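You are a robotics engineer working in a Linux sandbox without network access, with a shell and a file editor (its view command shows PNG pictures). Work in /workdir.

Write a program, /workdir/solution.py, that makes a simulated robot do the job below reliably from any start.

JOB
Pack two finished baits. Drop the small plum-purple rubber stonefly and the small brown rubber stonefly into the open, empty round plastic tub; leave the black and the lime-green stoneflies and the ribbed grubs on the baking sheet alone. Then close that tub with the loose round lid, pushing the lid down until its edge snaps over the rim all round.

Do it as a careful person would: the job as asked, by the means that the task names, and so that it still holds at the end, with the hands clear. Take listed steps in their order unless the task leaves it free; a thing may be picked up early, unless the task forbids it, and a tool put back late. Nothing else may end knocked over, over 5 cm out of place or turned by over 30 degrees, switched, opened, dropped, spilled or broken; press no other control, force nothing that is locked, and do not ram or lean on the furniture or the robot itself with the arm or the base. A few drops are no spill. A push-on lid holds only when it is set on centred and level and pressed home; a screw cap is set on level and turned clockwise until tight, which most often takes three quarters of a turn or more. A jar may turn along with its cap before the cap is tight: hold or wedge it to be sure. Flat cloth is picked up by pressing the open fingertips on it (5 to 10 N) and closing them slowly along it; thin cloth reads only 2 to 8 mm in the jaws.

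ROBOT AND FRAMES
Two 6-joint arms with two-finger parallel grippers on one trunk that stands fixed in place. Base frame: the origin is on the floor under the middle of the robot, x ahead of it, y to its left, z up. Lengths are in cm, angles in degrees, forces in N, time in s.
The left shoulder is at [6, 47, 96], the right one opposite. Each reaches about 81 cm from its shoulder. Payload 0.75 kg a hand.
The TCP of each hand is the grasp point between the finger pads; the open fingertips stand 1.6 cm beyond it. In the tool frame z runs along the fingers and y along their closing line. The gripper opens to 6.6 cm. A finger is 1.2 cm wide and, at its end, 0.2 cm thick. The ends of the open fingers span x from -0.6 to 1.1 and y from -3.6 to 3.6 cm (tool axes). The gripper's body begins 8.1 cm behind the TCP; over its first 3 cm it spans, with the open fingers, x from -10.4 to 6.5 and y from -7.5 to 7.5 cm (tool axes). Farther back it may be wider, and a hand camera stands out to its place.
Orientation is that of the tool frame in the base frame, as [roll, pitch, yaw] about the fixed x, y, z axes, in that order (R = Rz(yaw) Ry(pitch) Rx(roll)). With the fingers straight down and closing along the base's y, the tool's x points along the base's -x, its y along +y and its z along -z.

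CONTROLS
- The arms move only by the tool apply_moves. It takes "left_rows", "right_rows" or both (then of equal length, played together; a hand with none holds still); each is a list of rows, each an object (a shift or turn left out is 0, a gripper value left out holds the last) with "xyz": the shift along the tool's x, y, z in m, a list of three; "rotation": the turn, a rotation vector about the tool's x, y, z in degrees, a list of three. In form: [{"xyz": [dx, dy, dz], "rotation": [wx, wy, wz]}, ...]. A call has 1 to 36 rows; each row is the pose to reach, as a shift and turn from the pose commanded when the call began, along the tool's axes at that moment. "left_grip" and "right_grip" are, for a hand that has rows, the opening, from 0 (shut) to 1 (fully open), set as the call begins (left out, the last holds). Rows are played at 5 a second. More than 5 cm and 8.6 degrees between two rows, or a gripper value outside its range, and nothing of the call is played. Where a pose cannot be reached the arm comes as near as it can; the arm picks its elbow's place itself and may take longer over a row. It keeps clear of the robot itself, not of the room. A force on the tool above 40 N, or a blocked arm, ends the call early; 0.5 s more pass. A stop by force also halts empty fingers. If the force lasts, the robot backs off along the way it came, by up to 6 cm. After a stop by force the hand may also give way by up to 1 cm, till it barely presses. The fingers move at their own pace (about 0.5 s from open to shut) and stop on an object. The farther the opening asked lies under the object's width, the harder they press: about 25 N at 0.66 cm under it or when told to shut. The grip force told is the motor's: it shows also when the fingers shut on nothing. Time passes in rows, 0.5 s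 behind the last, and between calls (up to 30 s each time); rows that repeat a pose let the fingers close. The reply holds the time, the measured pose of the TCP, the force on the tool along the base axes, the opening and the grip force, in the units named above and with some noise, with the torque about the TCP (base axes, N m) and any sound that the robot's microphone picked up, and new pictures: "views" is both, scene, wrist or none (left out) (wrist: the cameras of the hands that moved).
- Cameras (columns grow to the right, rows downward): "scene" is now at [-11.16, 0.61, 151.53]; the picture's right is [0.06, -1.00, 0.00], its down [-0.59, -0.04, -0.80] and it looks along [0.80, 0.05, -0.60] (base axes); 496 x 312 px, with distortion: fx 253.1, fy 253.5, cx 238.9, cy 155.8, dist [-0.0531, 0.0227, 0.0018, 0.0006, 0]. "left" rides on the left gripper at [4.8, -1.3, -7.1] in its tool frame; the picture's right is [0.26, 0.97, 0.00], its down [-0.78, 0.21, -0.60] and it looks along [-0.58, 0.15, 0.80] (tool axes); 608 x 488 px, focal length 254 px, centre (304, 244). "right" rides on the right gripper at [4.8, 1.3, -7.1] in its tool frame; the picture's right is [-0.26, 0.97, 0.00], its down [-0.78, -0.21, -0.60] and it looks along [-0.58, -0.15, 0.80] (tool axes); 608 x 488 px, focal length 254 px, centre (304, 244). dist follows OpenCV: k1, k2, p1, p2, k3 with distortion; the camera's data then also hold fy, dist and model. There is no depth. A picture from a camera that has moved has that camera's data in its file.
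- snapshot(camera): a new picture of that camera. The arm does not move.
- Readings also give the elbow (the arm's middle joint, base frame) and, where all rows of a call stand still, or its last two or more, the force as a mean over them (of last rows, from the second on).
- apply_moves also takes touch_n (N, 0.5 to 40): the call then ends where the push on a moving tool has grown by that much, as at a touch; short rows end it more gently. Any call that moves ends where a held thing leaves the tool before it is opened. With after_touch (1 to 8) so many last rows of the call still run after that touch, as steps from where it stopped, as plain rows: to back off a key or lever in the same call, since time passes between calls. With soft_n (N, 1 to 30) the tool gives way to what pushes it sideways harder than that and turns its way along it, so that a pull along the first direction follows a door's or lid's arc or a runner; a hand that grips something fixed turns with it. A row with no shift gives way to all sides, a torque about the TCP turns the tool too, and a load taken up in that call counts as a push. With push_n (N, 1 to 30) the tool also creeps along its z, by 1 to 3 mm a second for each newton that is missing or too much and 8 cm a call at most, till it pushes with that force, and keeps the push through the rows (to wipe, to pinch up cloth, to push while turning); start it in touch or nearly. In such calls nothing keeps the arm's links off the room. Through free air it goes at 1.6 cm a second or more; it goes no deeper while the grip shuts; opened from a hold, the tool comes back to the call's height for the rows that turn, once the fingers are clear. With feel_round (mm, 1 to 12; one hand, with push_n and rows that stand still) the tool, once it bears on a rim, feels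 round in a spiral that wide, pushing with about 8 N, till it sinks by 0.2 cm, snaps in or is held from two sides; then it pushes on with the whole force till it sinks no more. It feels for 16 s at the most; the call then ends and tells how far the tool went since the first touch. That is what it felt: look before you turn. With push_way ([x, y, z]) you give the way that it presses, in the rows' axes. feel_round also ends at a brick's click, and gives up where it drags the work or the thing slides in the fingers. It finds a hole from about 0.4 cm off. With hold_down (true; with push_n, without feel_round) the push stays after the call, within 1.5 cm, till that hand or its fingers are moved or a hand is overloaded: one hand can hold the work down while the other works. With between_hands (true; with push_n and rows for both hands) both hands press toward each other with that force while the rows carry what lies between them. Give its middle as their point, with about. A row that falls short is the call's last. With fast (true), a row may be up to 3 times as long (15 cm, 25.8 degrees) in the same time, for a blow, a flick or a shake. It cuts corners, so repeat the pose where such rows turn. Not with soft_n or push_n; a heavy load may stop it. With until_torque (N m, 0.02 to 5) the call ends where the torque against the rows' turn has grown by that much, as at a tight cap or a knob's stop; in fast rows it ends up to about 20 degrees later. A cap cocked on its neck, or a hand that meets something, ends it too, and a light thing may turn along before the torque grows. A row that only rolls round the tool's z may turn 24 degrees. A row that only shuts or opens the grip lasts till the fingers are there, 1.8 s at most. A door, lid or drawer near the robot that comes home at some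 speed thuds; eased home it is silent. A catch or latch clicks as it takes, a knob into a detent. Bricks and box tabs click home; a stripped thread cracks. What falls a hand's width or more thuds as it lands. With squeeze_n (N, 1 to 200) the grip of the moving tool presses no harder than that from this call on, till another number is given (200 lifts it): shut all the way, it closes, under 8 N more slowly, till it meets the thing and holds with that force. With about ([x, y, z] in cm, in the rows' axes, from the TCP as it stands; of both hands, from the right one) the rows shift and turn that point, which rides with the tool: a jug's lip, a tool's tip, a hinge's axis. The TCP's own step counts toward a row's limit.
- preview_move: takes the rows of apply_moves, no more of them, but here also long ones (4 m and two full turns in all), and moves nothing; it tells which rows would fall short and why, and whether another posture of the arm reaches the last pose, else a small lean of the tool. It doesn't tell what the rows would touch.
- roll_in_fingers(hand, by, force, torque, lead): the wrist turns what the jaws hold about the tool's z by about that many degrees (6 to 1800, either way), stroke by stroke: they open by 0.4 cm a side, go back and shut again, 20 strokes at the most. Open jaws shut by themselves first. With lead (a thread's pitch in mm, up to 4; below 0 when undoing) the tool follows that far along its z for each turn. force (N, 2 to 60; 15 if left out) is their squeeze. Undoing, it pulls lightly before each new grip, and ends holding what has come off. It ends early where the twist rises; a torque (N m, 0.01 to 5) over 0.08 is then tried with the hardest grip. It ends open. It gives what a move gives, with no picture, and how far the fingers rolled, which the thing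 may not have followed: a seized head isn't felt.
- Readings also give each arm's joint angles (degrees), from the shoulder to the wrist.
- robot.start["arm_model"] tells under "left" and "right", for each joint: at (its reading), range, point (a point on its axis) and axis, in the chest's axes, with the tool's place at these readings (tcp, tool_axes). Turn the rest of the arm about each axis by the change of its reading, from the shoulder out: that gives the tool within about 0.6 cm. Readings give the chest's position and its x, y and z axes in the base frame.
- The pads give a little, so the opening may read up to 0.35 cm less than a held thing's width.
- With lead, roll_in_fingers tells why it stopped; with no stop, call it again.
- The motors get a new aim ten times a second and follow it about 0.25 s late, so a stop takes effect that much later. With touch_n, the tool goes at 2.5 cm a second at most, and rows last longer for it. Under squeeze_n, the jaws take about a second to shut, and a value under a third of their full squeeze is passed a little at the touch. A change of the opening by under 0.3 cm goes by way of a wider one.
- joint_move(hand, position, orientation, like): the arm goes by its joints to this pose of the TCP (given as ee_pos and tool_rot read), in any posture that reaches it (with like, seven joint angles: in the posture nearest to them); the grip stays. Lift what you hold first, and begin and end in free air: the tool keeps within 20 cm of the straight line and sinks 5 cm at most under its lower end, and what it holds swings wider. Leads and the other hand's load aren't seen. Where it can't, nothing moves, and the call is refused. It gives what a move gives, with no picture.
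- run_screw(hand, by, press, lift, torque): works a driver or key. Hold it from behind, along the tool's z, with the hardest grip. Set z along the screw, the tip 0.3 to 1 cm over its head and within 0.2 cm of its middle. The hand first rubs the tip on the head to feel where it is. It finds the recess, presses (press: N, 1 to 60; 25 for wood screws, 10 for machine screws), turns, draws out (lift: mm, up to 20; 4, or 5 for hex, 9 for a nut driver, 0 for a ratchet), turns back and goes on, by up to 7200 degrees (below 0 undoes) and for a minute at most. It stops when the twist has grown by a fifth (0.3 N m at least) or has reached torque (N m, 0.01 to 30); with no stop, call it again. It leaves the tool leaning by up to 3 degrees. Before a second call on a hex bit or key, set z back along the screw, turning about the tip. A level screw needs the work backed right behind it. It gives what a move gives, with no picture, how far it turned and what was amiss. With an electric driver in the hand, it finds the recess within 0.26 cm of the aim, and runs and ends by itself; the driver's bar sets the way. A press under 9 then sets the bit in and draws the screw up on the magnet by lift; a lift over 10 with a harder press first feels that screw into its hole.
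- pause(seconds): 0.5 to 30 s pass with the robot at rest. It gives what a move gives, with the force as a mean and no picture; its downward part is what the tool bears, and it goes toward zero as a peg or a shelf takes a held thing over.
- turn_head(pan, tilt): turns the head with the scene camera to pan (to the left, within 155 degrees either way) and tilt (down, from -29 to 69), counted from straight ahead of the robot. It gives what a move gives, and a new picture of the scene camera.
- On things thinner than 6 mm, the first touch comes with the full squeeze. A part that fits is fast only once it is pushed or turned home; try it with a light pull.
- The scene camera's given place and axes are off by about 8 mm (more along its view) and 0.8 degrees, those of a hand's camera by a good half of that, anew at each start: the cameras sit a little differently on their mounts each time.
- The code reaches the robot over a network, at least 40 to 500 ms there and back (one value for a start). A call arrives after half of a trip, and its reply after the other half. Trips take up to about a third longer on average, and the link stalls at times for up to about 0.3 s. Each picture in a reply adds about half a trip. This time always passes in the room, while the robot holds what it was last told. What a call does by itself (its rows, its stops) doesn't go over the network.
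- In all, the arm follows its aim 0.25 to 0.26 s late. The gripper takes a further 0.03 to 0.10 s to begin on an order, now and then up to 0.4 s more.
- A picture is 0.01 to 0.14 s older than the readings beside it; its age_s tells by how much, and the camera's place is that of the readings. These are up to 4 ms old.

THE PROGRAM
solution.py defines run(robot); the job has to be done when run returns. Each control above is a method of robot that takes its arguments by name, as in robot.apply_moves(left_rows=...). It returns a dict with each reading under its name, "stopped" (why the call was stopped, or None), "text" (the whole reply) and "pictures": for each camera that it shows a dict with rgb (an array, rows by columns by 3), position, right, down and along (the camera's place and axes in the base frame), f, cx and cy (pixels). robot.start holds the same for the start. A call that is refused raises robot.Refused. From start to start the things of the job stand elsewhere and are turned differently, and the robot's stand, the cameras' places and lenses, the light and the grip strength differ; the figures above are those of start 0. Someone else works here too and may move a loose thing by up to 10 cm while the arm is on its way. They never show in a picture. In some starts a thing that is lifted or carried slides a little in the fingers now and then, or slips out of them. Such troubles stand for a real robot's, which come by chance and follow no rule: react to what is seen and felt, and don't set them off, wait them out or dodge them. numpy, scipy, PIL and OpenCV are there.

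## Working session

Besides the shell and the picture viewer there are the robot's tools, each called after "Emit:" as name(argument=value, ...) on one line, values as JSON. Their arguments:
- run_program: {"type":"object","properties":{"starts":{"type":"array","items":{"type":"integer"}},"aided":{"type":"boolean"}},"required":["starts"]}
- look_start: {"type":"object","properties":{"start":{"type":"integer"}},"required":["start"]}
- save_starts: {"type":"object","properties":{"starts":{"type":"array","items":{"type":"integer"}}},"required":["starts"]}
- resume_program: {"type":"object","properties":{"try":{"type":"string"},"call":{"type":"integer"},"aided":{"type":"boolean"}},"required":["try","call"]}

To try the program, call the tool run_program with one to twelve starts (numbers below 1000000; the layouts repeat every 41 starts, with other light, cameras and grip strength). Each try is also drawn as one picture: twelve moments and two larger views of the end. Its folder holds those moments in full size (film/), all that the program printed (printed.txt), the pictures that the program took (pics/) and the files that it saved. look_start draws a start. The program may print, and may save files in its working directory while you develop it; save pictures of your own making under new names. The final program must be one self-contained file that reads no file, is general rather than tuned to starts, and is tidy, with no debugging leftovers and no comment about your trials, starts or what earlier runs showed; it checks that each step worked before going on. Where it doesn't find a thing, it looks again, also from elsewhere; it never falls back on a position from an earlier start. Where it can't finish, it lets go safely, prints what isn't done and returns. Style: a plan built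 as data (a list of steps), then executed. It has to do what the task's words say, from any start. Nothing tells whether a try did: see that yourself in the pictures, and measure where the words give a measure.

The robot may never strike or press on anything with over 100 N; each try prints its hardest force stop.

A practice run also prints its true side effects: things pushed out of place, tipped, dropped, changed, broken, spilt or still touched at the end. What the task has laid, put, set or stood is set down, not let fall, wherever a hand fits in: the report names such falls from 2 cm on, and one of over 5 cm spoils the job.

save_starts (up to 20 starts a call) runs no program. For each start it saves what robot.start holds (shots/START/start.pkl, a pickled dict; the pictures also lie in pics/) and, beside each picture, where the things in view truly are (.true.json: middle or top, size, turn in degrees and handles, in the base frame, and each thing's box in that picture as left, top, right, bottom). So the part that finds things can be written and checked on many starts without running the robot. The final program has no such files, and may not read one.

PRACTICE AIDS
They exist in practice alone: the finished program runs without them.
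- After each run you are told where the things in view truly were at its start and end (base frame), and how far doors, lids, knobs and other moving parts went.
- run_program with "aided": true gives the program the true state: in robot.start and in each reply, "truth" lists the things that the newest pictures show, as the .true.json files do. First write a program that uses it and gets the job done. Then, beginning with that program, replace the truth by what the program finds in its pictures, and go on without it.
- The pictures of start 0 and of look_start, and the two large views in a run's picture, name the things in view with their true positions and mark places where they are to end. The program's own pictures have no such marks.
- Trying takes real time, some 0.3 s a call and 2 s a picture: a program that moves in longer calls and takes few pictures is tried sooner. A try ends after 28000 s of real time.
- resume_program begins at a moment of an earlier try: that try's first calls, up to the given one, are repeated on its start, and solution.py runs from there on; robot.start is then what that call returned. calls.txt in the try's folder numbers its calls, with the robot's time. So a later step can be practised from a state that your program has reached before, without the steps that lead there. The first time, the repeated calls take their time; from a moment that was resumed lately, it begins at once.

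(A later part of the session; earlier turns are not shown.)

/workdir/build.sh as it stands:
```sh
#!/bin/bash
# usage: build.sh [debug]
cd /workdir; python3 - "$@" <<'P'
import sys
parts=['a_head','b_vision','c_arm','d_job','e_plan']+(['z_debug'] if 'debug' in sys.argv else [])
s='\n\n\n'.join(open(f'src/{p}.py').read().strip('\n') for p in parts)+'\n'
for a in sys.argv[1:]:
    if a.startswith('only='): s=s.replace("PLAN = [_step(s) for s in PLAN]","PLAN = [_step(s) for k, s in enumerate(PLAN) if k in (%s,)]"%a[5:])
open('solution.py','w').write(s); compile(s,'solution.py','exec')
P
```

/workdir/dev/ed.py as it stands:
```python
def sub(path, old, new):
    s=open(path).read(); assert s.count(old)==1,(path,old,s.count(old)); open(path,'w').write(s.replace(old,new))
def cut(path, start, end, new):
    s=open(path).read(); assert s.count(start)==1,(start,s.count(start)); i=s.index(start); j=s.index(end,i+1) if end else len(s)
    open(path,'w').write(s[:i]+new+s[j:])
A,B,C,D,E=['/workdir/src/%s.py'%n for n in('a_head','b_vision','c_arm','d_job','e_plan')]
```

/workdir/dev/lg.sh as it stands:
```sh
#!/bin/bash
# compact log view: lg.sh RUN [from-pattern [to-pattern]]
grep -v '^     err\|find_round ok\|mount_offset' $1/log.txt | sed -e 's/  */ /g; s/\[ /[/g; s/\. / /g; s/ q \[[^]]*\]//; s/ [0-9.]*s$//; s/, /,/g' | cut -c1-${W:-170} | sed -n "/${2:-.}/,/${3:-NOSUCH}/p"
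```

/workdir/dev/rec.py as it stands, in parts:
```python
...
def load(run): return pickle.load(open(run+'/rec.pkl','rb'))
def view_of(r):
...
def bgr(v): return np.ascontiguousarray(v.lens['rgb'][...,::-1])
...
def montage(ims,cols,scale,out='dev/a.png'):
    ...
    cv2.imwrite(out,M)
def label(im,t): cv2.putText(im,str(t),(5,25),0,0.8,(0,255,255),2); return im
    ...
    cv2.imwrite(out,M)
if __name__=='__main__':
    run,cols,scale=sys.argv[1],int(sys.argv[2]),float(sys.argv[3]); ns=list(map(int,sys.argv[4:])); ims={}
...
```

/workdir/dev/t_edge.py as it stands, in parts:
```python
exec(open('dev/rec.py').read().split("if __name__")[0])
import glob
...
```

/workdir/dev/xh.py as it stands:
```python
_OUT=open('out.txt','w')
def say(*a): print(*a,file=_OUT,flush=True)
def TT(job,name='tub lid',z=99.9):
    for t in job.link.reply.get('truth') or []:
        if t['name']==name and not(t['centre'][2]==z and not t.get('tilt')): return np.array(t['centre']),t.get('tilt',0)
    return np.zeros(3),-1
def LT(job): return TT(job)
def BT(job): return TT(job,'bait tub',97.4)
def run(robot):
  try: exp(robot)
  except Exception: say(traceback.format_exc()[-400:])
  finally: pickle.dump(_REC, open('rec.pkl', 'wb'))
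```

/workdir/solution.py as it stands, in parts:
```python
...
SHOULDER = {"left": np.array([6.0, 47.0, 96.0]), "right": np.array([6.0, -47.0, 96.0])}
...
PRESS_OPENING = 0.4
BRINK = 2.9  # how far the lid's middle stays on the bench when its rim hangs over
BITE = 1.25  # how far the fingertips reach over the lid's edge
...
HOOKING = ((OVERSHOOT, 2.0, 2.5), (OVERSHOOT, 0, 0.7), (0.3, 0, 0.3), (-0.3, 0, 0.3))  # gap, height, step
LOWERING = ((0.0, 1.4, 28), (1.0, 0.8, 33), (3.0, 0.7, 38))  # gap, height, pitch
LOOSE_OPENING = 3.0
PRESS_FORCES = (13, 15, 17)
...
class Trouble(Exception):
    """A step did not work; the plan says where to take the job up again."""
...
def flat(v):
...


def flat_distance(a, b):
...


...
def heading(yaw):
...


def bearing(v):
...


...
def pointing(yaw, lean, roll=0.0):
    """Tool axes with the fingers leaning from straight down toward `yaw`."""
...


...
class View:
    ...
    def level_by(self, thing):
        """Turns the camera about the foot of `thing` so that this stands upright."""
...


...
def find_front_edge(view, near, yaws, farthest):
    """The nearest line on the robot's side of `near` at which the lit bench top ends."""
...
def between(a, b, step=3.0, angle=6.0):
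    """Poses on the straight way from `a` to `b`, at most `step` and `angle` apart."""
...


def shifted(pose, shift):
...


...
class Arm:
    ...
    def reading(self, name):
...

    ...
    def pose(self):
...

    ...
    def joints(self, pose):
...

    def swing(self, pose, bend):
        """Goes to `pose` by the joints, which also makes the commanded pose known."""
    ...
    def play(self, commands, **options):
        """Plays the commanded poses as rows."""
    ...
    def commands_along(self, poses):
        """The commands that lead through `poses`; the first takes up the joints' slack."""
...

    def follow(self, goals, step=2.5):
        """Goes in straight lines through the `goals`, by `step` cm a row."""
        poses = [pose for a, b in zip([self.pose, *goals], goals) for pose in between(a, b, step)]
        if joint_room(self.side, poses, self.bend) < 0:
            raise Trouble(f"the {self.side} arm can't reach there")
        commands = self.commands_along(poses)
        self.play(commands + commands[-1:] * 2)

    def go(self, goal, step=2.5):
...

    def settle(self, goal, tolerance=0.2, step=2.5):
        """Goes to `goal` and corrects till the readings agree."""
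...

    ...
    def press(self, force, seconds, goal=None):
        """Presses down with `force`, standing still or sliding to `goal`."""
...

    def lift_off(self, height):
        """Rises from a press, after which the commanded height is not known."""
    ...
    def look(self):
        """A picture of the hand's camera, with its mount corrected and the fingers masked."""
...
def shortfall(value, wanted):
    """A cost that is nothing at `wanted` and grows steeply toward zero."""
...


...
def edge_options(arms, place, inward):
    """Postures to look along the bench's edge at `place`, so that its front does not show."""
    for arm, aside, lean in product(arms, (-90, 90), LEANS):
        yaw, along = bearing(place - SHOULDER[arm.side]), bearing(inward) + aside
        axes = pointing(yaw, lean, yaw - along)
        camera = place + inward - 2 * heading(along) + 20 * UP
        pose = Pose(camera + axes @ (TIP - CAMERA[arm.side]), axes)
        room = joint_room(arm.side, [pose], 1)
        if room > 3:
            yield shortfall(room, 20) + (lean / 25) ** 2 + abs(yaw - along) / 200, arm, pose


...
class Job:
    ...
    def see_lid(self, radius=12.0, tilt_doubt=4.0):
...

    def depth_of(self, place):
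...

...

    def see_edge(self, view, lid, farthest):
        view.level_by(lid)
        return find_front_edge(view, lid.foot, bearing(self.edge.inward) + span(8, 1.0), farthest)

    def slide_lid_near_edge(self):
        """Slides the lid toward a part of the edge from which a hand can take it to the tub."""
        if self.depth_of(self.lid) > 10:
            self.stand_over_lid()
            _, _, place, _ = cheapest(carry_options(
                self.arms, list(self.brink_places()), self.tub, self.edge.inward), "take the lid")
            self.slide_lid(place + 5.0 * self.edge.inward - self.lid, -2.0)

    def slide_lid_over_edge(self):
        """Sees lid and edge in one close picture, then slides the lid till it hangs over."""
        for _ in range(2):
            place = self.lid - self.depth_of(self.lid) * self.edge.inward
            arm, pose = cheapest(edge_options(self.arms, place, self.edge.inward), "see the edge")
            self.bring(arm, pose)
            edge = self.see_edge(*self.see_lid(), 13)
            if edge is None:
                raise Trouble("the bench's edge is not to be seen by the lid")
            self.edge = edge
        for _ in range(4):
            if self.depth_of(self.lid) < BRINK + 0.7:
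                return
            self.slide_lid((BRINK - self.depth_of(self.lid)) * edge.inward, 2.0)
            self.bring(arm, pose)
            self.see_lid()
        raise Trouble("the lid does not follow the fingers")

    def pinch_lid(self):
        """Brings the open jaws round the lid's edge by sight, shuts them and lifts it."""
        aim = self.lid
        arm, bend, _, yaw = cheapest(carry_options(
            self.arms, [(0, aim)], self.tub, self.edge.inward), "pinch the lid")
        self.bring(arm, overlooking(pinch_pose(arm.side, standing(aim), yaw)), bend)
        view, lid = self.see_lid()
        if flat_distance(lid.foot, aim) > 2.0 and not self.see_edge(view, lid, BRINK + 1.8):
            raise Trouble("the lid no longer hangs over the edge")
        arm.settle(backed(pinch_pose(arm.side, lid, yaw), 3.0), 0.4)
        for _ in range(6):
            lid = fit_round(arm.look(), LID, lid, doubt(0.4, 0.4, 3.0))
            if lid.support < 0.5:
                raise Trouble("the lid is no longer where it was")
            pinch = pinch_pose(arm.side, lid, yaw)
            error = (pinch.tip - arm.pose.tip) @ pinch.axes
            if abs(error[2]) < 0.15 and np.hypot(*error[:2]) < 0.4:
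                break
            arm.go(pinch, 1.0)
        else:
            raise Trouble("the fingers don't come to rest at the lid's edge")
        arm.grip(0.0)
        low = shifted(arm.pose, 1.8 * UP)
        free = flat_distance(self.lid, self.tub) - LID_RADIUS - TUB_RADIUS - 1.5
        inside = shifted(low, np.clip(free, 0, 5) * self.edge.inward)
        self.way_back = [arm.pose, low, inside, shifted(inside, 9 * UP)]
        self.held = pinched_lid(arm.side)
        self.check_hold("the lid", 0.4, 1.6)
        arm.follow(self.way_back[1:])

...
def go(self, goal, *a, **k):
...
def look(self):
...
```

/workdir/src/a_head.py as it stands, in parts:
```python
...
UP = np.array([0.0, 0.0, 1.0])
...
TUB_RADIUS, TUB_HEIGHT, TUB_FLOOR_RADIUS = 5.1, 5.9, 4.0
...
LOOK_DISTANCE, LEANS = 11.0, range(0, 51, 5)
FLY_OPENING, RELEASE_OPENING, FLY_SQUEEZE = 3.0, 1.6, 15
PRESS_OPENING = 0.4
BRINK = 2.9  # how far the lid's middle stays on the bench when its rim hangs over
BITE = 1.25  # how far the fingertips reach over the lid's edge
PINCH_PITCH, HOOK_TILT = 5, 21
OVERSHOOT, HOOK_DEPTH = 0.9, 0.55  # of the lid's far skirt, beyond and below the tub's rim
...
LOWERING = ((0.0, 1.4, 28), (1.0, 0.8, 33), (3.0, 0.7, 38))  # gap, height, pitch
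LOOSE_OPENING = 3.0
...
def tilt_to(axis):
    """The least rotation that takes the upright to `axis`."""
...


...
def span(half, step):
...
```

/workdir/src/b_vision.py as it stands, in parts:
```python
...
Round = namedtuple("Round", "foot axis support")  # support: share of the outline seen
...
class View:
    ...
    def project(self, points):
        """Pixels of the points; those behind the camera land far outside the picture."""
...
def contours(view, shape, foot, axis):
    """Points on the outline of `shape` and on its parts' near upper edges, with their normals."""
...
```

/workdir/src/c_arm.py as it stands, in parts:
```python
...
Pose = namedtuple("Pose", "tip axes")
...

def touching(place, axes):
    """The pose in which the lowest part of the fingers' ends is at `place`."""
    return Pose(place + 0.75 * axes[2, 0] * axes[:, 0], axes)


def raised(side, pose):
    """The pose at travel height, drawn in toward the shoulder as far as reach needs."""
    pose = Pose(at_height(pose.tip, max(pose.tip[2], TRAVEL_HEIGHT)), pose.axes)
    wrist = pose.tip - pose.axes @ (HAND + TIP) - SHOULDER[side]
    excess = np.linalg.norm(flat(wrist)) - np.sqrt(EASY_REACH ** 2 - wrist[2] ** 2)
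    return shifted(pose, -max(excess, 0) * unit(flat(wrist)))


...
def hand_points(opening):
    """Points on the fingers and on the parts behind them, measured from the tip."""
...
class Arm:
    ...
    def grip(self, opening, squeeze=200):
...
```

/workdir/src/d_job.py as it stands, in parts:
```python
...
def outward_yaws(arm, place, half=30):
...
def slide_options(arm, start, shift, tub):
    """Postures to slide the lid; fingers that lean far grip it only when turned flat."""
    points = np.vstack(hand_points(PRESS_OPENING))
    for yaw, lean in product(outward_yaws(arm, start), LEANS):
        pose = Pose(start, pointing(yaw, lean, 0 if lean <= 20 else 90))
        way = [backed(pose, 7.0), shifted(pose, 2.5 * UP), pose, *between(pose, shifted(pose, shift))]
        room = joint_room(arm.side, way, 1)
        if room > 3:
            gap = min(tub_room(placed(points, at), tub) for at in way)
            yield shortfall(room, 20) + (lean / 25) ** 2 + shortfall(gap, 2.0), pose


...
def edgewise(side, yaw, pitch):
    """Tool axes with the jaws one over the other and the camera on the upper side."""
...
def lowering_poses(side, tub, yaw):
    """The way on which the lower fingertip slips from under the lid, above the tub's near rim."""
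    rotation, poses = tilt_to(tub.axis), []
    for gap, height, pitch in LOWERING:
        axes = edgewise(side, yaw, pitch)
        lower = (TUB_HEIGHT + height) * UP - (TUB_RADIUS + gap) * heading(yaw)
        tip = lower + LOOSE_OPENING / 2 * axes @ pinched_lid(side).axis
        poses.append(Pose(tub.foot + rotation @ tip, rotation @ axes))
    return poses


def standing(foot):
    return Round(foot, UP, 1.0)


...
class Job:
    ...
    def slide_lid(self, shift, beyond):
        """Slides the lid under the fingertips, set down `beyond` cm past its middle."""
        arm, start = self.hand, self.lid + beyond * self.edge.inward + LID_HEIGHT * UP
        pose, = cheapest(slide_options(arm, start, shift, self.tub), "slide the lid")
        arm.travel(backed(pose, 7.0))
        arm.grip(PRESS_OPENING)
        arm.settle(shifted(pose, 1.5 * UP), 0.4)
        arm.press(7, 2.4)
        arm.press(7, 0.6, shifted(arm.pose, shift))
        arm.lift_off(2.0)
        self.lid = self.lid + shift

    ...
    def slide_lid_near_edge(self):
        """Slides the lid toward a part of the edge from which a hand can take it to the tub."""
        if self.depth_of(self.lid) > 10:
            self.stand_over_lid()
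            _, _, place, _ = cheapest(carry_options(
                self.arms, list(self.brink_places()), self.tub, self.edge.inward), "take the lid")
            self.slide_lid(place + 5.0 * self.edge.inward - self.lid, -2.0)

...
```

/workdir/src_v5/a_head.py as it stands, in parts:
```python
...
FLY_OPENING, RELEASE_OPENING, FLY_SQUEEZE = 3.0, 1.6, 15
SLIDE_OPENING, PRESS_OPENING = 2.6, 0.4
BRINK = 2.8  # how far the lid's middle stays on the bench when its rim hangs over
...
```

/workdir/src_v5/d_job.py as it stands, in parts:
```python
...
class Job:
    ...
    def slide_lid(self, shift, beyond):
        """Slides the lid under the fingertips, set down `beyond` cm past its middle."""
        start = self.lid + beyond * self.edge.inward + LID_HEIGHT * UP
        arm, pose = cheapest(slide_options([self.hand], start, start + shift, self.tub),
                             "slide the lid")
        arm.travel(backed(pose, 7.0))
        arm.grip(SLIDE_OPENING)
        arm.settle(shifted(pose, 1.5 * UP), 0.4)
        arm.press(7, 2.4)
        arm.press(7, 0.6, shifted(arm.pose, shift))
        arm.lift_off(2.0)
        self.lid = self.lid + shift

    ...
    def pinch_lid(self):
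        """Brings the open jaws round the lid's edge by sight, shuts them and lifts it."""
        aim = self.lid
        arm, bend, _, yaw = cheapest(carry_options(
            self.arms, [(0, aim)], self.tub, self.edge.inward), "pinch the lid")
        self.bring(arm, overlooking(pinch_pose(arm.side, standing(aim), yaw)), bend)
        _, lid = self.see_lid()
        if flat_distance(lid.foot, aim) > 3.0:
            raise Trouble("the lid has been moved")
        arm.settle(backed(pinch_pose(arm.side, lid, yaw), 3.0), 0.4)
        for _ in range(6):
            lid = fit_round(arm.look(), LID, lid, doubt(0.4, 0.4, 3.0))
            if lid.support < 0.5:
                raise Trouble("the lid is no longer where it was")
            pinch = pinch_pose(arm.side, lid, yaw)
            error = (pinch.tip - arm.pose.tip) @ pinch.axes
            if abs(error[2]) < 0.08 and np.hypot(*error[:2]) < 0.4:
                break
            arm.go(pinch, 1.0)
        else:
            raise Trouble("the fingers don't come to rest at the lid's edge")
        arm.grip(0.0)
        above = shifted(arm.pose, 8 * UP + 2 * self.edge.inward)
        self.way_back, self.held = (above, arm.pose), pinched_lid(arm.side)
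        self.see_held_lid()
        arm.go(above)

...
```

```bash
cd /workdir; dev/lg.sh runs/037_start0 '== slide the lid near' 'TROUBLE' | sed -e 's/pl\[[^]]*\] y[-0-9]*//; s/br\[[^]]*\] y[-0-9]*//; s/tub\[[^]]*\] t0//' | grep -v 'grip\| jm ' | cut -c1-130; dev/lg.sh runs/037_start0 'TROUBLE' '== hook' | grep 'snapshot\|fit_r\|edge \[\|==' |  sed -e 's/pl\[[^]]*\] y[-0-9]*//; s/br\[[^]]*\] y[-0-9]*//; s/tub\[[^]]*\] t0//' | cut -c1-100
```

```text
== slide the lid near the edge
#6 t18 r r23 tip [61.91 -13.21 101.21] op 6.63
#7 snapshot right    lid[68.6,-9.2,94.6] t0
 fit_round [68.51 -9.02 93.4 ] axis [0.1 2.2] sup 0.98
#8 t25 r r19 tip [62.93 -12.93 99.49] op 6.63
#10 t28 r r6 tip [67.1 -10.48 96.13] op 0.38
#11 t31 r r13 {'push_n': 7} tip [67.44 -10.33 95.03] op 0.27 [14.6,9.2,12.0]
#12 t35 r r17 {'push_n': 7} tip [62.4 -15.04 93.84] op 0.14 [16.9,12.0,10.7]
#13 t36 r r3 tip [62.07 -15.35 93.85] op 0.2
#14 t37 r r2 tip [61.89 -15.74 93.89] op 0.33
#15 t38 r r2 tip [62 -15.84 95.53] op 0.38
== slide the lid over the edge
#17 t41 r r8 tip [63.61 -19.82 106.39] op 0.38
#19 snapshot right    lid[67.8,-10.0,94.6] t0
 fit_round [67.82 -10.42 93.21] axis [0.6 2.1] sup 0.45
 find_front_edge [58.2 -17.93 93.21] 38.0
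#20 t46 r r5 tip [63.88 -17.32 105.9 ] op 6.59
#21 snapshot right    lid[67.8,-10.0,94.6] t0
 fit_round [67.96 -10.41 93.09] axis [-0.4 1.8] sup 0.66
 find_front_edge [58.22 -17.75 93.09] 37.0
#22 t49 r r8 tip [64.95 -11.96 98.78] op 6.59
#24 t52 r r6 tip [69.53 -9.11 95.92] op 0.39
#25 t56 r r13 {'push_n': 7} tip [69.77 -8.97 95.06] op 0.28 [17.9,9.9,11.9]
#26 t60 r r20 {'push_n': 7} tip [62.99 -14.2 95 ] op 0.15 [15.8,9.2,11.0]
#27 t62 r r3 tip [62.69 -14.49 95.04] op 0.21
#28 t62 r r2 tip [62.44 -14.7 95.08] op 0.36
#29 t63 r r2 tip [62.38 -14.75 96.01] op 0.41
#30 t64 r r1 tip [62.48 -14.71 96.98] op 0.41
#32 t67 r r7 tip [63.91 -17.62 105.61] op 0.41
#34 snapshot right    lid[60.8,-15.7,94.6] t0
 fit_round [60.84 -16.2 93.36] axis [-0.4 -2 ] sup 0.71
== pinch the lid
#35 t73 r r4 tip [58.98 -20.04 109.35] op 6.57
#37 t77 r r7 tip [52.61 -18.56 102.33] op 6.57
#38 snapshot right    lid[60.8,-15.7,94.6] t0
 fit_round [60.5 -13.88 93.66] axis [-0.1 0.9] sup 0.91
 find_front_edge [57.6 -16.49 93.66] 42.0
#39 t80 r r6 tip [53.45 -16.02 95.48] op 6.57
#40 snapshot right    lid[60.8,-15.7,94.6] t0
 fit_round [60.53 -13.67 93.67] axis [0 0.7] sup 0.98
#41 t82 r r7 tip [54.05 -15.75 95.48] op 6.41 stopped in row 4 (right hand): the force on the tool passed its limit at 56 N (the r
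!! TROUBLE the right arm was stopped: stopped in row 4 (right hand): the force on the tool passed its limit at 56 N (the readings 
== slide the lid near the edge
== slide the lid over the edge
#49 t102 r r21 tip [63.07 -19.35 107.01] op 6.58
#50 snapshot right    lid[60.8,-15.7,94.6] t0
 fit_round [60.82 -16.19 93.32] axis [-0.2 0.3] sup 0.54
 find_front_edge [56.57 -20.44 93.32] 45.0
#51 t104 r r4 tip [62.04 -20.27 105.92] op 6.58
#52 snapshot right    lid[60.8,-15.7,94.6] t0
 fit_round [60.8 -16.2 93.28] axis [-0.7 0.1] sup 0.53
 find_front_edge [56.62 -20.38 93.28] 45.0
#53 t107 r r6 tip [59.63 -16.24 100.85] op 6.58
#55 t110 r r6 tip [62.23 -14.76 95.81] op 0.4
#56 t113 r r13 {'push_n': 7} tip [62.61 -14.54 95.09] op 0.32 [13.2,8.0,12.5]
#57 t116 r r9 {'push_n': 7} tip [60.69 -16.18 95.09] op 0.28 [14.5,10.5,10.2]
#58 t117 r r3 tip [60.38 -16.68 95.64] op 0.42
#59 t118 r r2 tip [60.41 -16.69 96.87] op 0.42
#61 t121 r r8 tip [61.98 -20.3 105.81] op 0.42
#63 snapshot right    lid[58.8,-17.7,94.6] t0
 fit_round [58.86 -18.2 93.36] axis [0.8 -1.5] sup 0.59
== pinch the lid
#64 t128 r r13 tip [54.01 -25.12 102.36] op 6.61
#65 snapshot right    lid[58.8,-17.7,94.6] t0
 fit_round [58 -16.02 93.74] axis [-1.1 0.5] sup 0.89
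 find_front_edge [55.79 -18.48 93.74] 48.0
#66 t130 r r6 tip [53.61 -22.19 95.62] op 6.61
#67 snapshot right    lid[58.8,-17.7,94.6] t0
 fit_round [57.99 -15.91 94.11] axis [-1.2 -0.2] sup 0.98
#68 t133 r r7 tip [55.44 -19.54 95.55] op 6.61
#69 snapshot right    lid[58.8,-17.7,94.6] t0
 fit_round [58.11 -16.04 94.11] axis [-1.4 -0.2] sup 0.98
#71 t138 r r12 tip [59.02 -15.93 106.36] op 1.04
== hook the lid on the tub
#72 t141 r r11 tip [44.39 -5.05 111.92] op 1.04
#73 snapshot right    lid[46.3,-1.8,110.9] t21
 fit_round [45.49 -1.35 109.7 ] axis [5.9 20.2] sup 0.83
 fit_round [45.36 1.51 93.43] axis [-0.5 1.6] sup 0.81
#74 t144 r r7 tip [44.45 -1.04 104.91] op 1.0
#75 snapshot right    lid[46.5,2.0,103.5] t22
 fit_round [45.61 2.61 102.58] axis [5.4 21.5] sup 0.72
 fit_round [45.31 1.97 93.73] axis [-0.8 1 ] sup 0.50
#76 t147 r r6 tip [44.29 -0.7 103.23] op 1.0
#77 snapshot right    lid[46.4,2.3,101.8] t22
 fit_round [45.45 3 100.95] axis [4.9 21 ] sup 0.81
 fit_round [45.23 2.1 93.83] axis [-0.7 0.7] sup 0.43
#78 t150 r r5 tip [44.06 -1.22 103.39] op 1.0
#79 snapshot right    lid[46.2,1.8,102.0] t21
 fit_round [45.25 2.53 101.16] axis [5.1 20.2] sup 0.84
 fit_round [45.21 2.11 93.85] axis [-0.8 0.6] sup 0.43
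#80 t153 r r6 tip [43.81 -1.75 103.34] op 1.0
#81 snapshot right    lid[45.9,1.3,101.9] t21
 fit_round [44.97 1.98 101.08] axis [5.2 20.3] sup 0.82
 fit_round [44.97 1.75 93.83] axis [-0.7 0.6] sup 0.43
== let the lid down
#83 t157 r r6 tip [43.46 -2.31 102.59] op 3.0
#84 snapshot right    lid[45.5,0.5,101.0] t17
#85 t159 r r7 tip [43.45 -3.24 101.94] op 3.0
#86 snapshot right    lid[45.4,0.0,100.8] t14
#87 t161 r r8 tip [42.96 -5.24 101.45] op 3.0
#88 snapshot right    lid[45.4,0.1,99.7] t0
#89 t164 r r8 tip [42.19 -8.26 111.17] op 3.0
#90 snapshot right    lid[45.4,0.1,99.7] t0
 fit_round [45.08 0.08 98.05] axis [-0.7 1.3] sup 0.90
 fit_round [45.12 0.15 93.13] axis [-6.5 -10.8] sup 0.20
== press the lid home
#91 t170 r r20 tip [29.98 -47.09 116.2 ] op 3.0
#92 t174 l r22 tip [41.75 3.82 108.22] op 6.6
#93 snapshot left    lid[45.4,0.1,99.7] t0
 fit_round [46.44 1.47 98.32] axis [-2.6 -6 ] sup 0.85
#95 t179 l r7 tip [46.44 1.19 100.99] op 0.41
#96 t182 l r16 {'push_n': 13} tip [46.81 0.76 99.79] op 0.36 [10.2,-13.2,19.2]
#97 t184 l r3 tip [46.54 1.11 99.97] op 0.4
#98 t185 l r2 tip [46.54 1.09 101.7 ] op 0.4 heard: snap
#100 t187 l r7 tip [41.82 4.02 107.99] op 0.4
#101 t192 l r22 tip [29.94 47.05 116.06] op 0.4
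== find the things
 fit_round [46.16 1.41 94 ] axis [0 0.] sup 0.87
 fit_round [61.17 -15.6 94 ] axis [-0.2 0 ] sup 0.88
 find_front_edge [57.14 -19.78 94 ] 46.0
== slide the lid near the edge
== slide the lid over the edge
#50 snapshot right    lid[60.8,-15.7,94.6] t0
 fit_round [60.82 -16.19 93.32] axis [-0.2 0.3] sup 0.54
 find_front_edge [56.57 -20.44 93.32] 45.0
#52 snapshot right    lid[60.8,-15.7,94.6] t0
 fit_round [60.8 -16.2 93.28] axis [-0.7 0.1] sup 0.53
 find_front_edge [56.62 -20.38 93.28] 45.0
#63 snapshot right    lid[58.8,-17.7,94.6] t0
 fit_round [58.86 -18.2 93.36] axis [0.8 -1.5] sup 0.59
== pinch the lid
#65 snapshot right    lid[58.8,-17.7,94.6] t0
 fit_round [58 -16.02 93.74] axis [-1.1 0.5] sup 0.89
 find_front_edge [55.79 -18.48 93.74] 48.0
#67 snapshot right    lid[58.8,-17.7,94.6] t0
 fit_round [57.99 -15.91 94.11] axis [-1.2 -0.2] sup 0.98
#69 snapshot right    lid[58.8,-17.7,94.6] t0
 fit_round [58.11 -16.04 94.11] axis [-1.4 -0.2] sup 0.98
== hook the lid on the tub
```

```bash
cd /workdir; cat > dev/edges.py <<'P'
exec(open('dev/rec.py').read().split("if __name__")[0])
ims=[]
for run in sys.argv[2:]:
    R=[r for r in load(run) if 'over the edge' in r['step']]
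    ns=[r['n'] for r in R if r['f']=='find_front_edge']
    for n in (ns[1::2] if 'run' in run else ns):
        im=None
        for r in R:
            if r['n']!=n: continue
            v=view_of(r)
            if im is None: im=label(bgr(v),run[9:]+' %d'%n)
            if r['f']=='fit_round':
                f=Round(*r['out'])
                for p in v.project(next(contours(v,r['args'][0],f.foot,f.axis)))[::2]: cv2.circle(im,tuple(map(int,np.round(p*8))),8,(0,0,255),-1,cv2.LINE_AA,3)
            if r['f']=='find_front_edge' and r['out']:
                p,i=r['out']; a=v.project(p+np.cross(UP,i)*span(15,1)[:,None]).astype(np.int32); cv2.polylines(im,[a],False,(0,255,0),1)
        ims.append(im)
montage(ims,4,float(sys.argv[1]))
P
python3 dev/edges.py 0.65 runs/037*
```

```text
(no output)
```

View /workdir/dev/a.png

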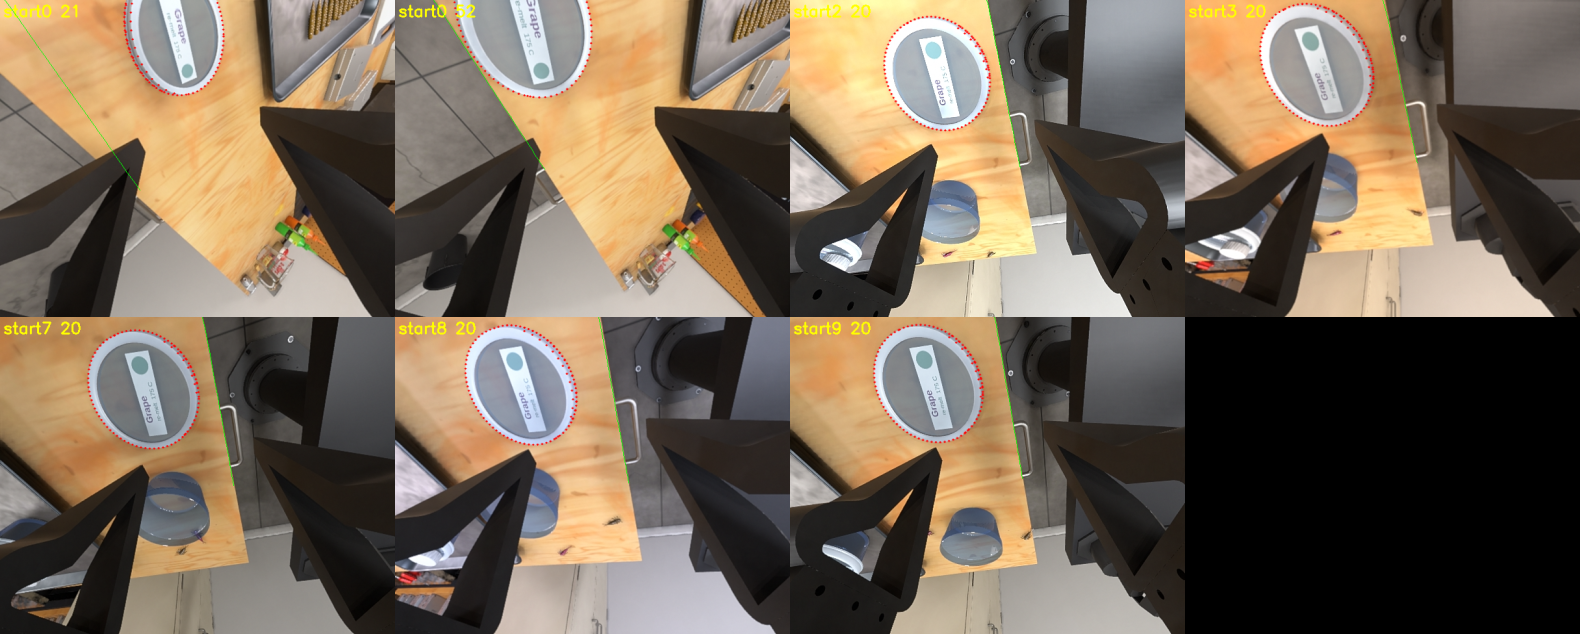

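```bash
cd /workdir; python3 - <<'P'
exec(open('dev/ed.py').read())
sub(D,'''        yaw, along = bearing(place - SHOULDER[arm.side]), bearing(inward) + aside
        axes = pointing(yaw, lean, yaw - along)
        camera = place + inward - 2 * heading(along) + 20 * UP
''','''        axes = pointing(bearing(inward), lean, aside)
        camera = place + inward + 5 * axes[:, 0] + 20 * UP
''')
sub(D,'yield shortfall(room, 20) + (lean / 25) ** 2 + abs(yaw - along) / 200, arm, pose','yield shortfall(room, 30) + (lean / 25) ** 2, arm, pose')
cut(D,'    def see_edge','    def slide_lid_near_edge','')
sub(D,'''            edge = self.see_edge(*self.see_lid(), 13)
            if edge is None:
                raise Trouble("the bench's edge is not to be seen by the lid")
''','''            view, lid = self.see_lid()
            view.level_by(lid)
            edge = find_front_edge(view, self.lid, bearing(self.edge.inward) + span(8, 1.0), 25)
            if edge is None or (self.lid - edge.point) @ edge.inward > NEAR_EDGE + 1:
                raise Trouble("the lid does not lie near the bench's edge")
''')
sub(D,'if self.depth_of(self.lid) > 10:','if self.depth_of(self.lid) > NEAR_EDGE:')
sub(A,'BRINK = 2.9 ','NEAR_EDGE = 11.0\nBRINK = 2.9 ')
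sub(D,'''        view, lid = self.see_lid()
        if flat_distance(lid.foot, aim) > 2.0 and not self.see_edge(view, lid, BRINK + 1.8):
            raise Trouble("the lid no longer hangs over the edge")
''','''        _, lid = self.see_lid()
        if flat_distance(lid.foot, aim) > 5.0:
            raise Trouble("the lid has been moved")
''')
sub(D,'            arm.go(pinch, 1.0)\n','            arm.follow([pinch], 0.5, touch_n=25)\n')
sub(C,'def follow(self, goals, step=2.5):','def follow(self, goals, step=2.5, **options):')
sub(C,'self.play(commands + commands[-1:] * 2)','self.play(commands + commands[-1:] * 2, **options)')
sub(A,'((0.0, 1.4, 28), (1.0, 0.8, 33), (3.0, 0.7, 38))','((0.0, 1.0, 50), (1.0, 0.6, 52), (3.0, 0.6, 52), (5.0, 3.0, 52))')
sub(A,'LOOSE_OPENING = 3.0','LOOSE_OPENING = 3.6')
P
cat > dev/x14.py <<'P'
def exp(robot):
    job=Job(robot); arm=job.hand=job.arms[1]; job.arms[0].parked=True; arm.command=arm.pose; i=heading(46)
    arm.swing(shifted(arm.pose,2*UP),1); arm.press(7,2.4); arm.look(); say(arm.pose.tip,LT(job),np.degrees(np.arccos(-arm.pose.axes[2,2])))
    for k in range(5):
        arm.press(7,0.6,shifted(arm.pose,-1.3*i)); arm.look(); say(arm.pose.tip,LT(job),arm.reading('force'),arm.opening)
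P
./build.sh debug; cat dev/xh.py dev/x14.py >> solution.py
```

```text
(no output)
```

Emit:
resume_program(try="037_start0", call=10, aided=true)

```text
start 0: the program ran to its end; ended at 42 s after 13 calls; force stops 0; side effects: tub/cap is still touched; picture: runs/038_start0/film.png
truly, at the start (base frame, cm): plum stonefly middle [54.7, 14.6, 94.3], turned 140.0 degrees; bait tub middle [46.1, 1.4, 97.0], turned 109.0 degrees; brown stonefly middle [36.6, 15.2, 94.3], turned 14.0 degrees
truly, at the end (base frame, cm): plum stonefly middle [54.7, 14.6, 94.3], turned 140.0 degrees; bait tub middle [46.1, 1.4, 97.0], turned 109.0 degrees; brown stonefly middle [36.6, 15.2, 94.3], turned 14.0 degrees; tub lid middle [67.9, -10.5, 94.6], turned -46.0 degrees; hook drawer middle [58.9, 2.9, 83.5], slid to 0.0 (shut 0.0, open 30.0); tool drawer middle [89.1, -27.4, 83.5], slid to 0.0 (shut 0.0, open 30.0); amber grub middle [84.2, 8.1, 94.9]; olive grub middle [91.0, 3.2, 94.9], turned -43.0 degrees; olive grub middle [86.7, 9.5, 94.9], turned -43.0 degrees; olive grub middle [92.4, 4.5, 94.9], turned -44.0 degrees; bait tub middle [69.4, 19.5, 97.4], turned -45.0 degrees; plastisol puck middle [69.4, 19.5, 96.7], turned -45.0 degrees; olive grub middle [88.1, 10.9, 94.9], turned -43.0 degrees; tub lid middle [69.4, 19.5, 99.9], turned -45.0 degrees; jug cap middle [67.1, 20.4, 101.2], turned -45.0 degrees; olive grub middle [93.9, 5.8, 94.9], turned -43.0 degrees
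truly, parts that move: hook drawer slides from 0 (shut) to 300 (open) mm: 0 at the start, 0 to 0 on the way, 0 at the end; tool drawer slides from 0 (shut) to 300 (open) mm: 0 at the start, 0 to 0 on the way, 0 at the end
```

```bash
cd /workdir; cat runs/038*/out.txt; python3 dev/rec.py runs/038_start0 3 0.7 3 5 7 9 11 13
```

```text
[ 67.33 -10.46  95.05] (array([68.7, -9.1, 94.6]), 0) 45.40008605633536
[ 66.62 -10.97  95.02] (array([68.1, -9.7, 94.6]), 0) [15.9, 11.7, 10.1] 0.19
[ 66.09 -11.54  94.97] (array([ 67.7, -10.4,  94.6]), 0) [18.2, 12.3, 11.2] 0.15
[ 65.61 -12.22  95.5 ] (array([ 67.8, -10.4,  94.6]), 0) [15.6, 8.5, 11.9] 0.37
[ 64.98 -13.45  95.11] (array([ 67.8, -10.4,  94.6]), 0) [2.9, 0.9, 5.8] 0.29
[ 65.05 -13.51  95.14] (array([ 67.9, -10.5,  94.6]), 0) [2.7, -1.2, 6.6] 0.31
```

View /workdir/dev/a.png

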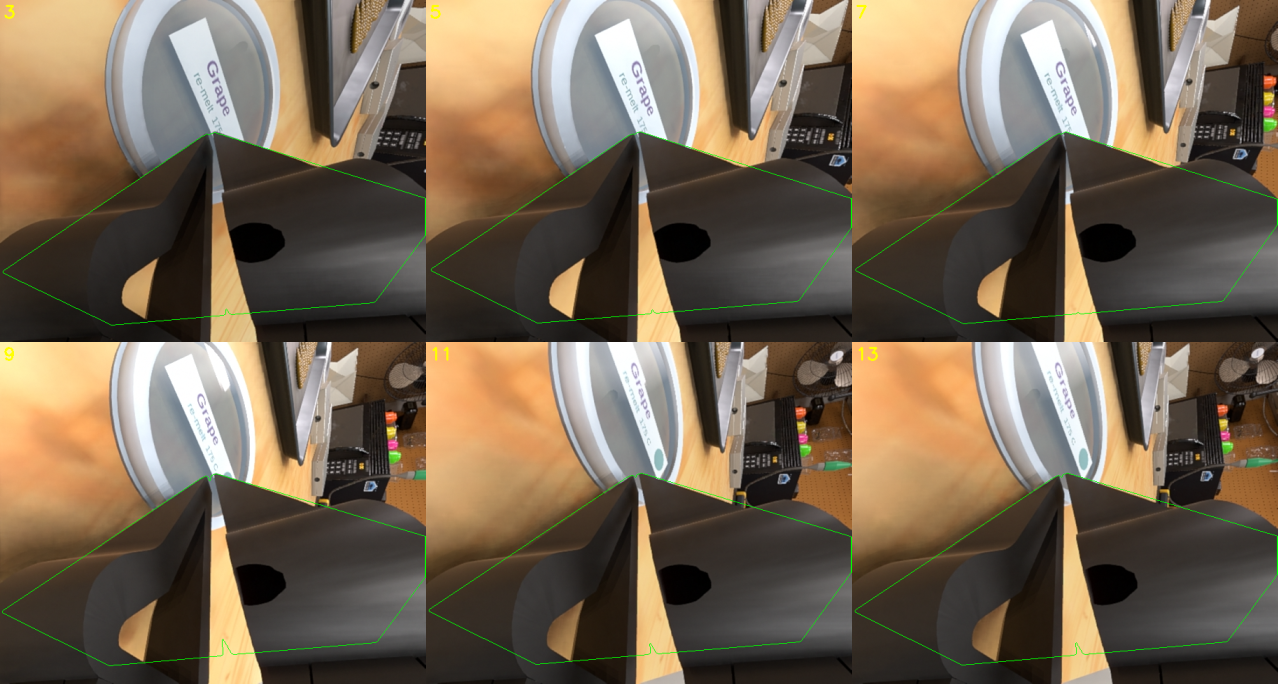

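```bash
cd /workdir; cat > dev/x14.py <<'P'
def exp(robot):
    job=Job(robot); arm=job.hand=job.arms[1]; job.arms[0].parked=True; arm.command=arm.pose; i=heading(46)
    def note(): arm.look(); say(arm.pose.tip,LT(job),'lean %.1f'%np.degrees(np.arccos(-arm.pose.axes[2,2])),arm.reading('force'),arm.opening,arm.joints(arm.pose).round())
    arm.swing(shifted(arm.pose,2*UP),1); home=arm.pose
    for force,back in ((7,0),(3,0),(7,2.0)):
        l=LT(job)[0]
        if force==7 and back==0: arm.look(); l0=l=LT(job)[0]
        arm.settle(shifted(home,flat(l-l0)+back*i-1.5*UP),0.4); arm.press(force,2.4); say('--',force,back); note()
        c=arm.commands_along(between(arm.pose,shifted(arm.pose,-3.5*i),0.6))
        for k in range(0,len(c),2):
            arm.play(c[k:k+2],push_n=force,push_way=(-UP@arm.command.axes).tolist()); note()
        arm.lift_off(2); note()
P
./build.sh debug; cat dev/xh.py dev/x14.py >> solution.py
```

```text
(no output)
```

Emit:
resume_program(try="037_start0", call=10, aided=true)

```text
start 0: the program ran to its end; ended at 69 s after 50 calls; force stops 0; side effects: none; picture: runs/039_start0/film.png
truly, at the start (base frame, cm): plum stonefly middle [54.7, 14.6, 94.3], turned 140.0 degrees; bait tub middle [46.1, 1.4, 97.0], turned 109.0 degrees; brown stonefly middle [36.6, 15.2, 94.3], turned 14.0 degrees
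truly, at the end (base frame, cm): bait tub middle [46.1, 1.4, 97.0], turned 109.0 degrees; brown stonefly middle [36.6, 15.2, 94.3], turned 14.0 degrees; tub lid middle [62.6, -15.6, 94.6], turned -46.0 degrees; hook drawer middle [58.9, 2.9, 83.5], slid to 0.0 (shut 0.0, open 30.0); tool drawer middle [89.1, -27.4, 83.5], slid to 0.0 (shut 0.0, open 30.0); amber grub middle [84.2, 8.1, 94.9]; olive grub middle [91.0, 3.2, 94.9], turned -43.0 degrees; plastisol puck middle [69.4, 19.5, 96.7], turned -45.0 degrees; bait tub middle [69.4, 19.5, 97.4], turned -45.0 degrees; tub lid middle [69.4, 19.5, 99.9], turned -45.0 degrees; olive grub middle [92.4, 4.5, 94.9], turned -44.0 degrees; jug cap middle [67.1, 20.4, 101.2], turned -45.0 degrees; olive grub middle [93.9, 5.8, 94.9], turned -43.0 degrees; baking sheet middle [82.3, 19.5, 95.2], turned -43.0 degrees
truly, parts that move: hook drawer slides from 0 (shut) to 300 (open) mm: 0 at the start, 0 to 0 on the way, 0 at the end; tool drawer slides from 0 (shut) to 300 (open) mm: 0 at the start, 0 to 0 on the way, 0 at the end
```

```bash
cd /workdir; cat runs/039*/out.txt | sed 's/array//; s/  */ /g'
```

```text
-- 7 0
[ 67.23 -10.5 95.02] (([68.8, -9.1, 94.6]), 0) lean 45.1 [17.1, 10.4, 10.7] 0.21 [30. 47. 46. 1. 41. 89.]
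[ 66.86 -10.73 95.07] (([68.5, -9.3, 94.6]), 0) lean 46.7 [23.0, 15.4, 4.1] 0.27 [30. 45. 52. 1. 37. 89.]
[ 66.05 -11.42 95.05] (([ 67.7, -10. , 94.6]), 0) lean 47.4 [20.8, 13.8, 5.1] 0.27 [30. 41. 58. 1. 33. 88.]
[ 65.29 -12.14 95.03] (([ 67.1, -10.7, 94.6]), 0) lean 48.1 [18.1, 12.9, 7.0] 0.21 [30. 39. 63. 2. 30. 88.]
[ 64.92 -12.52 95.01] (([ 66.7, -11.1, 94.6]), 0) lean 48.5 [18.2, 12.6, 8.2] 0.21 [30. 37. 66. 3. 28. 87.]
[ 64.68 -12.99 96.35] (([ 66.5, -11.5, 94.6]), 0) lean 44.8 [1.3, 1.3, 4.9] 0.37 [29. 37. 61. 2. 37. 87.]
-- 3 0
[ 65.21 -12.85 95.09] (([ 66.5, -11.4, 94.6]), 0) lean 44.9 [0.7, -1.1, 8.7] 0.3 [29. 39. 61. 2. 35. 87.]
[ 64.92 -13.04 95.06] (([ 66.3, -11.7, 94.6]), 0) lean 46.7 [20.2, 12.2, 3.4] 0.26 [29. 37. 65. 2. 31. 87.]
[ 64.13 -13.8 95.03] (([ 65.6, -12.5, 94.6]), 0) lean 47.3 [17.9, 11.3, 4.6] 0.25 [29. 35. 70. 3. 28. 86.]
[ 63.36 -14.56 95.02] (([ 64.9, -13.2, 94.6]), 0) lean 47.9 [16.8, 11.6, 6.5] 0.21 [29. 33. 74. 4. 26. 85.]
[ 62.99 -14.94 94.99] (([ 64.6, -13.6, 94.6]), 0) lean 48.0 [16.2, 11.4, 6.3] 0.24 [28. 32. 76. 4. 25. 84.]
[ 62.62 -15.41 96.69] (([ 64.2, -13.9, 94.6]), 0) lean 44.3 [1.4, 0.4, 4.9] 0.37 [28. 31. 72. 4. 33. 85.]
-- 7 2.0
[ 64.39 -13.74 95.03] (([ 64.4, -13.8, 94.6]), 0) lean 45.4 [5.2, 2.5, 11.3] 0.25 [29. 36. 66. 3. 32. 87.]
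[ 64.16 -13.85 95.03] (([ 64.2, -14. , 94.6]), 0) lean 47.7 [17.6, 11.2, 5.9] 0.23 [29. 35. 70. 4. 27. 86.]
[ 63.37 -14.57 95.01] (([ 63.5, -14.7, 94.6]), 0) lean 48.4 [16.0, 10.7, 6.7] 0.2 [28. 32. 75. 5. 25. 84.]
[ 62.62 -15.36 94.99] (([ 63.4, -14.8, 94.6]), 0) lean 48.9 [16.1, 9.2, 9.1] 0.17 [28. 30. 79. 6. 22. 82.]
[ 62.25 -15.7 94.98] (([ 63.1, -15.2, 94.6]), 0) lean 49.1 [16.1, 10.9, 8.6] 0.16 [28. 29. 81. 7. 21. 82.]
[ 61.92 -16.37 96.42] (([ 62.6, -15.6, 94.6]), 0) lean 44.8 [0.5, 1.4, 4.0] 0.36 [28. 29. 76. 5. 30. 84.]
```

```bash
cd /workdir; python3 - <<'P'
exec(open('dev/ed.py').read())
sub(A,'PRESS_OPENING = 0.4','SLIDE_OPENING, PRESS_OPENING = 2.6, 0.4')
cut(C,'def touching','def raised','''def touching(place, axes, opening=0.0):
    """The pose in which the lowest part of the fingers' ends is at `place`."""
    return Pose(place + axes @ [0.75 * axes[2, 0], opening / 2 * np.tanh(8 * axes[2, 1]), 0], axes)


''')
sub(D,'''    points = np.vstack(hand_points(PRESS_OPENING))
    for yaw, lean in product(outward_yaws(arm, start), LEANS):
        pose = Pose(start, pointing(yaw, lean, 0 if lean <= 20 else 90))''','''    points = np.vstack(hand_points(SLIDE_OPENING))
    for yaw, lean in product(outward_yaws(arm, start), LEANS):
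        pose = touching(start, pointing(yaw, lean, 0 if lean <= 25 else 90), SLIDE_OPENING)''')
sub(D,'''        arm.grip(PRESS_OPENING)
        arm.settle(shifted(pose, 1.5 * UP), 0.4)
        arm.press(7, 2.4)
        arm.press(7, 0.6,''','''        arm.grip(SLIDE_OPENING)
        arm.settle(shifted(pose, 1.5 * UP), 0.4)
        arm.press(6, 2.4)
        arm.press(6, 0.6,''')
sub(D,'self.lid, -2.0)','self.lid, -1.0)')
cut(D,'''    rotation, poses = tilt_to(tub.axis), []''','def standing','''    rotation = tilt_to(tub.axis)
    level = [touching((TUB_HEIGHT + height) * UP - (TUB_RADIUS + gap) * heading(yaw),
                      edgewise(side, yaw, LOWERING_PITCH), LOOSE_OPENING) for gap, height in LOWERING]
    return [Pose(tub.foot + rotation @ tip, rotation @ axes) for tip, axes in level]


''')
sub(A,'((0.0, 1.0, 50), (1.0, 0.6, 52), (3.0, 0.6, 52), (5.0, 3.0, 52))  # gap, height, pitch','((0.0, 1.0), (1.0, 0.6), (3.0, 0.6), (5.0, 3.0))  # gap, height')
sub(A,'PINCH_PITCH, HOOK_TILT = 5, 21','PINCH_PITCH, HOOK_TILT, LOWERING_PITCH = 5, 21, 52')
P
./build.sh debug only=0,6,7,8,9,10,11
```

```text
(no output)
```

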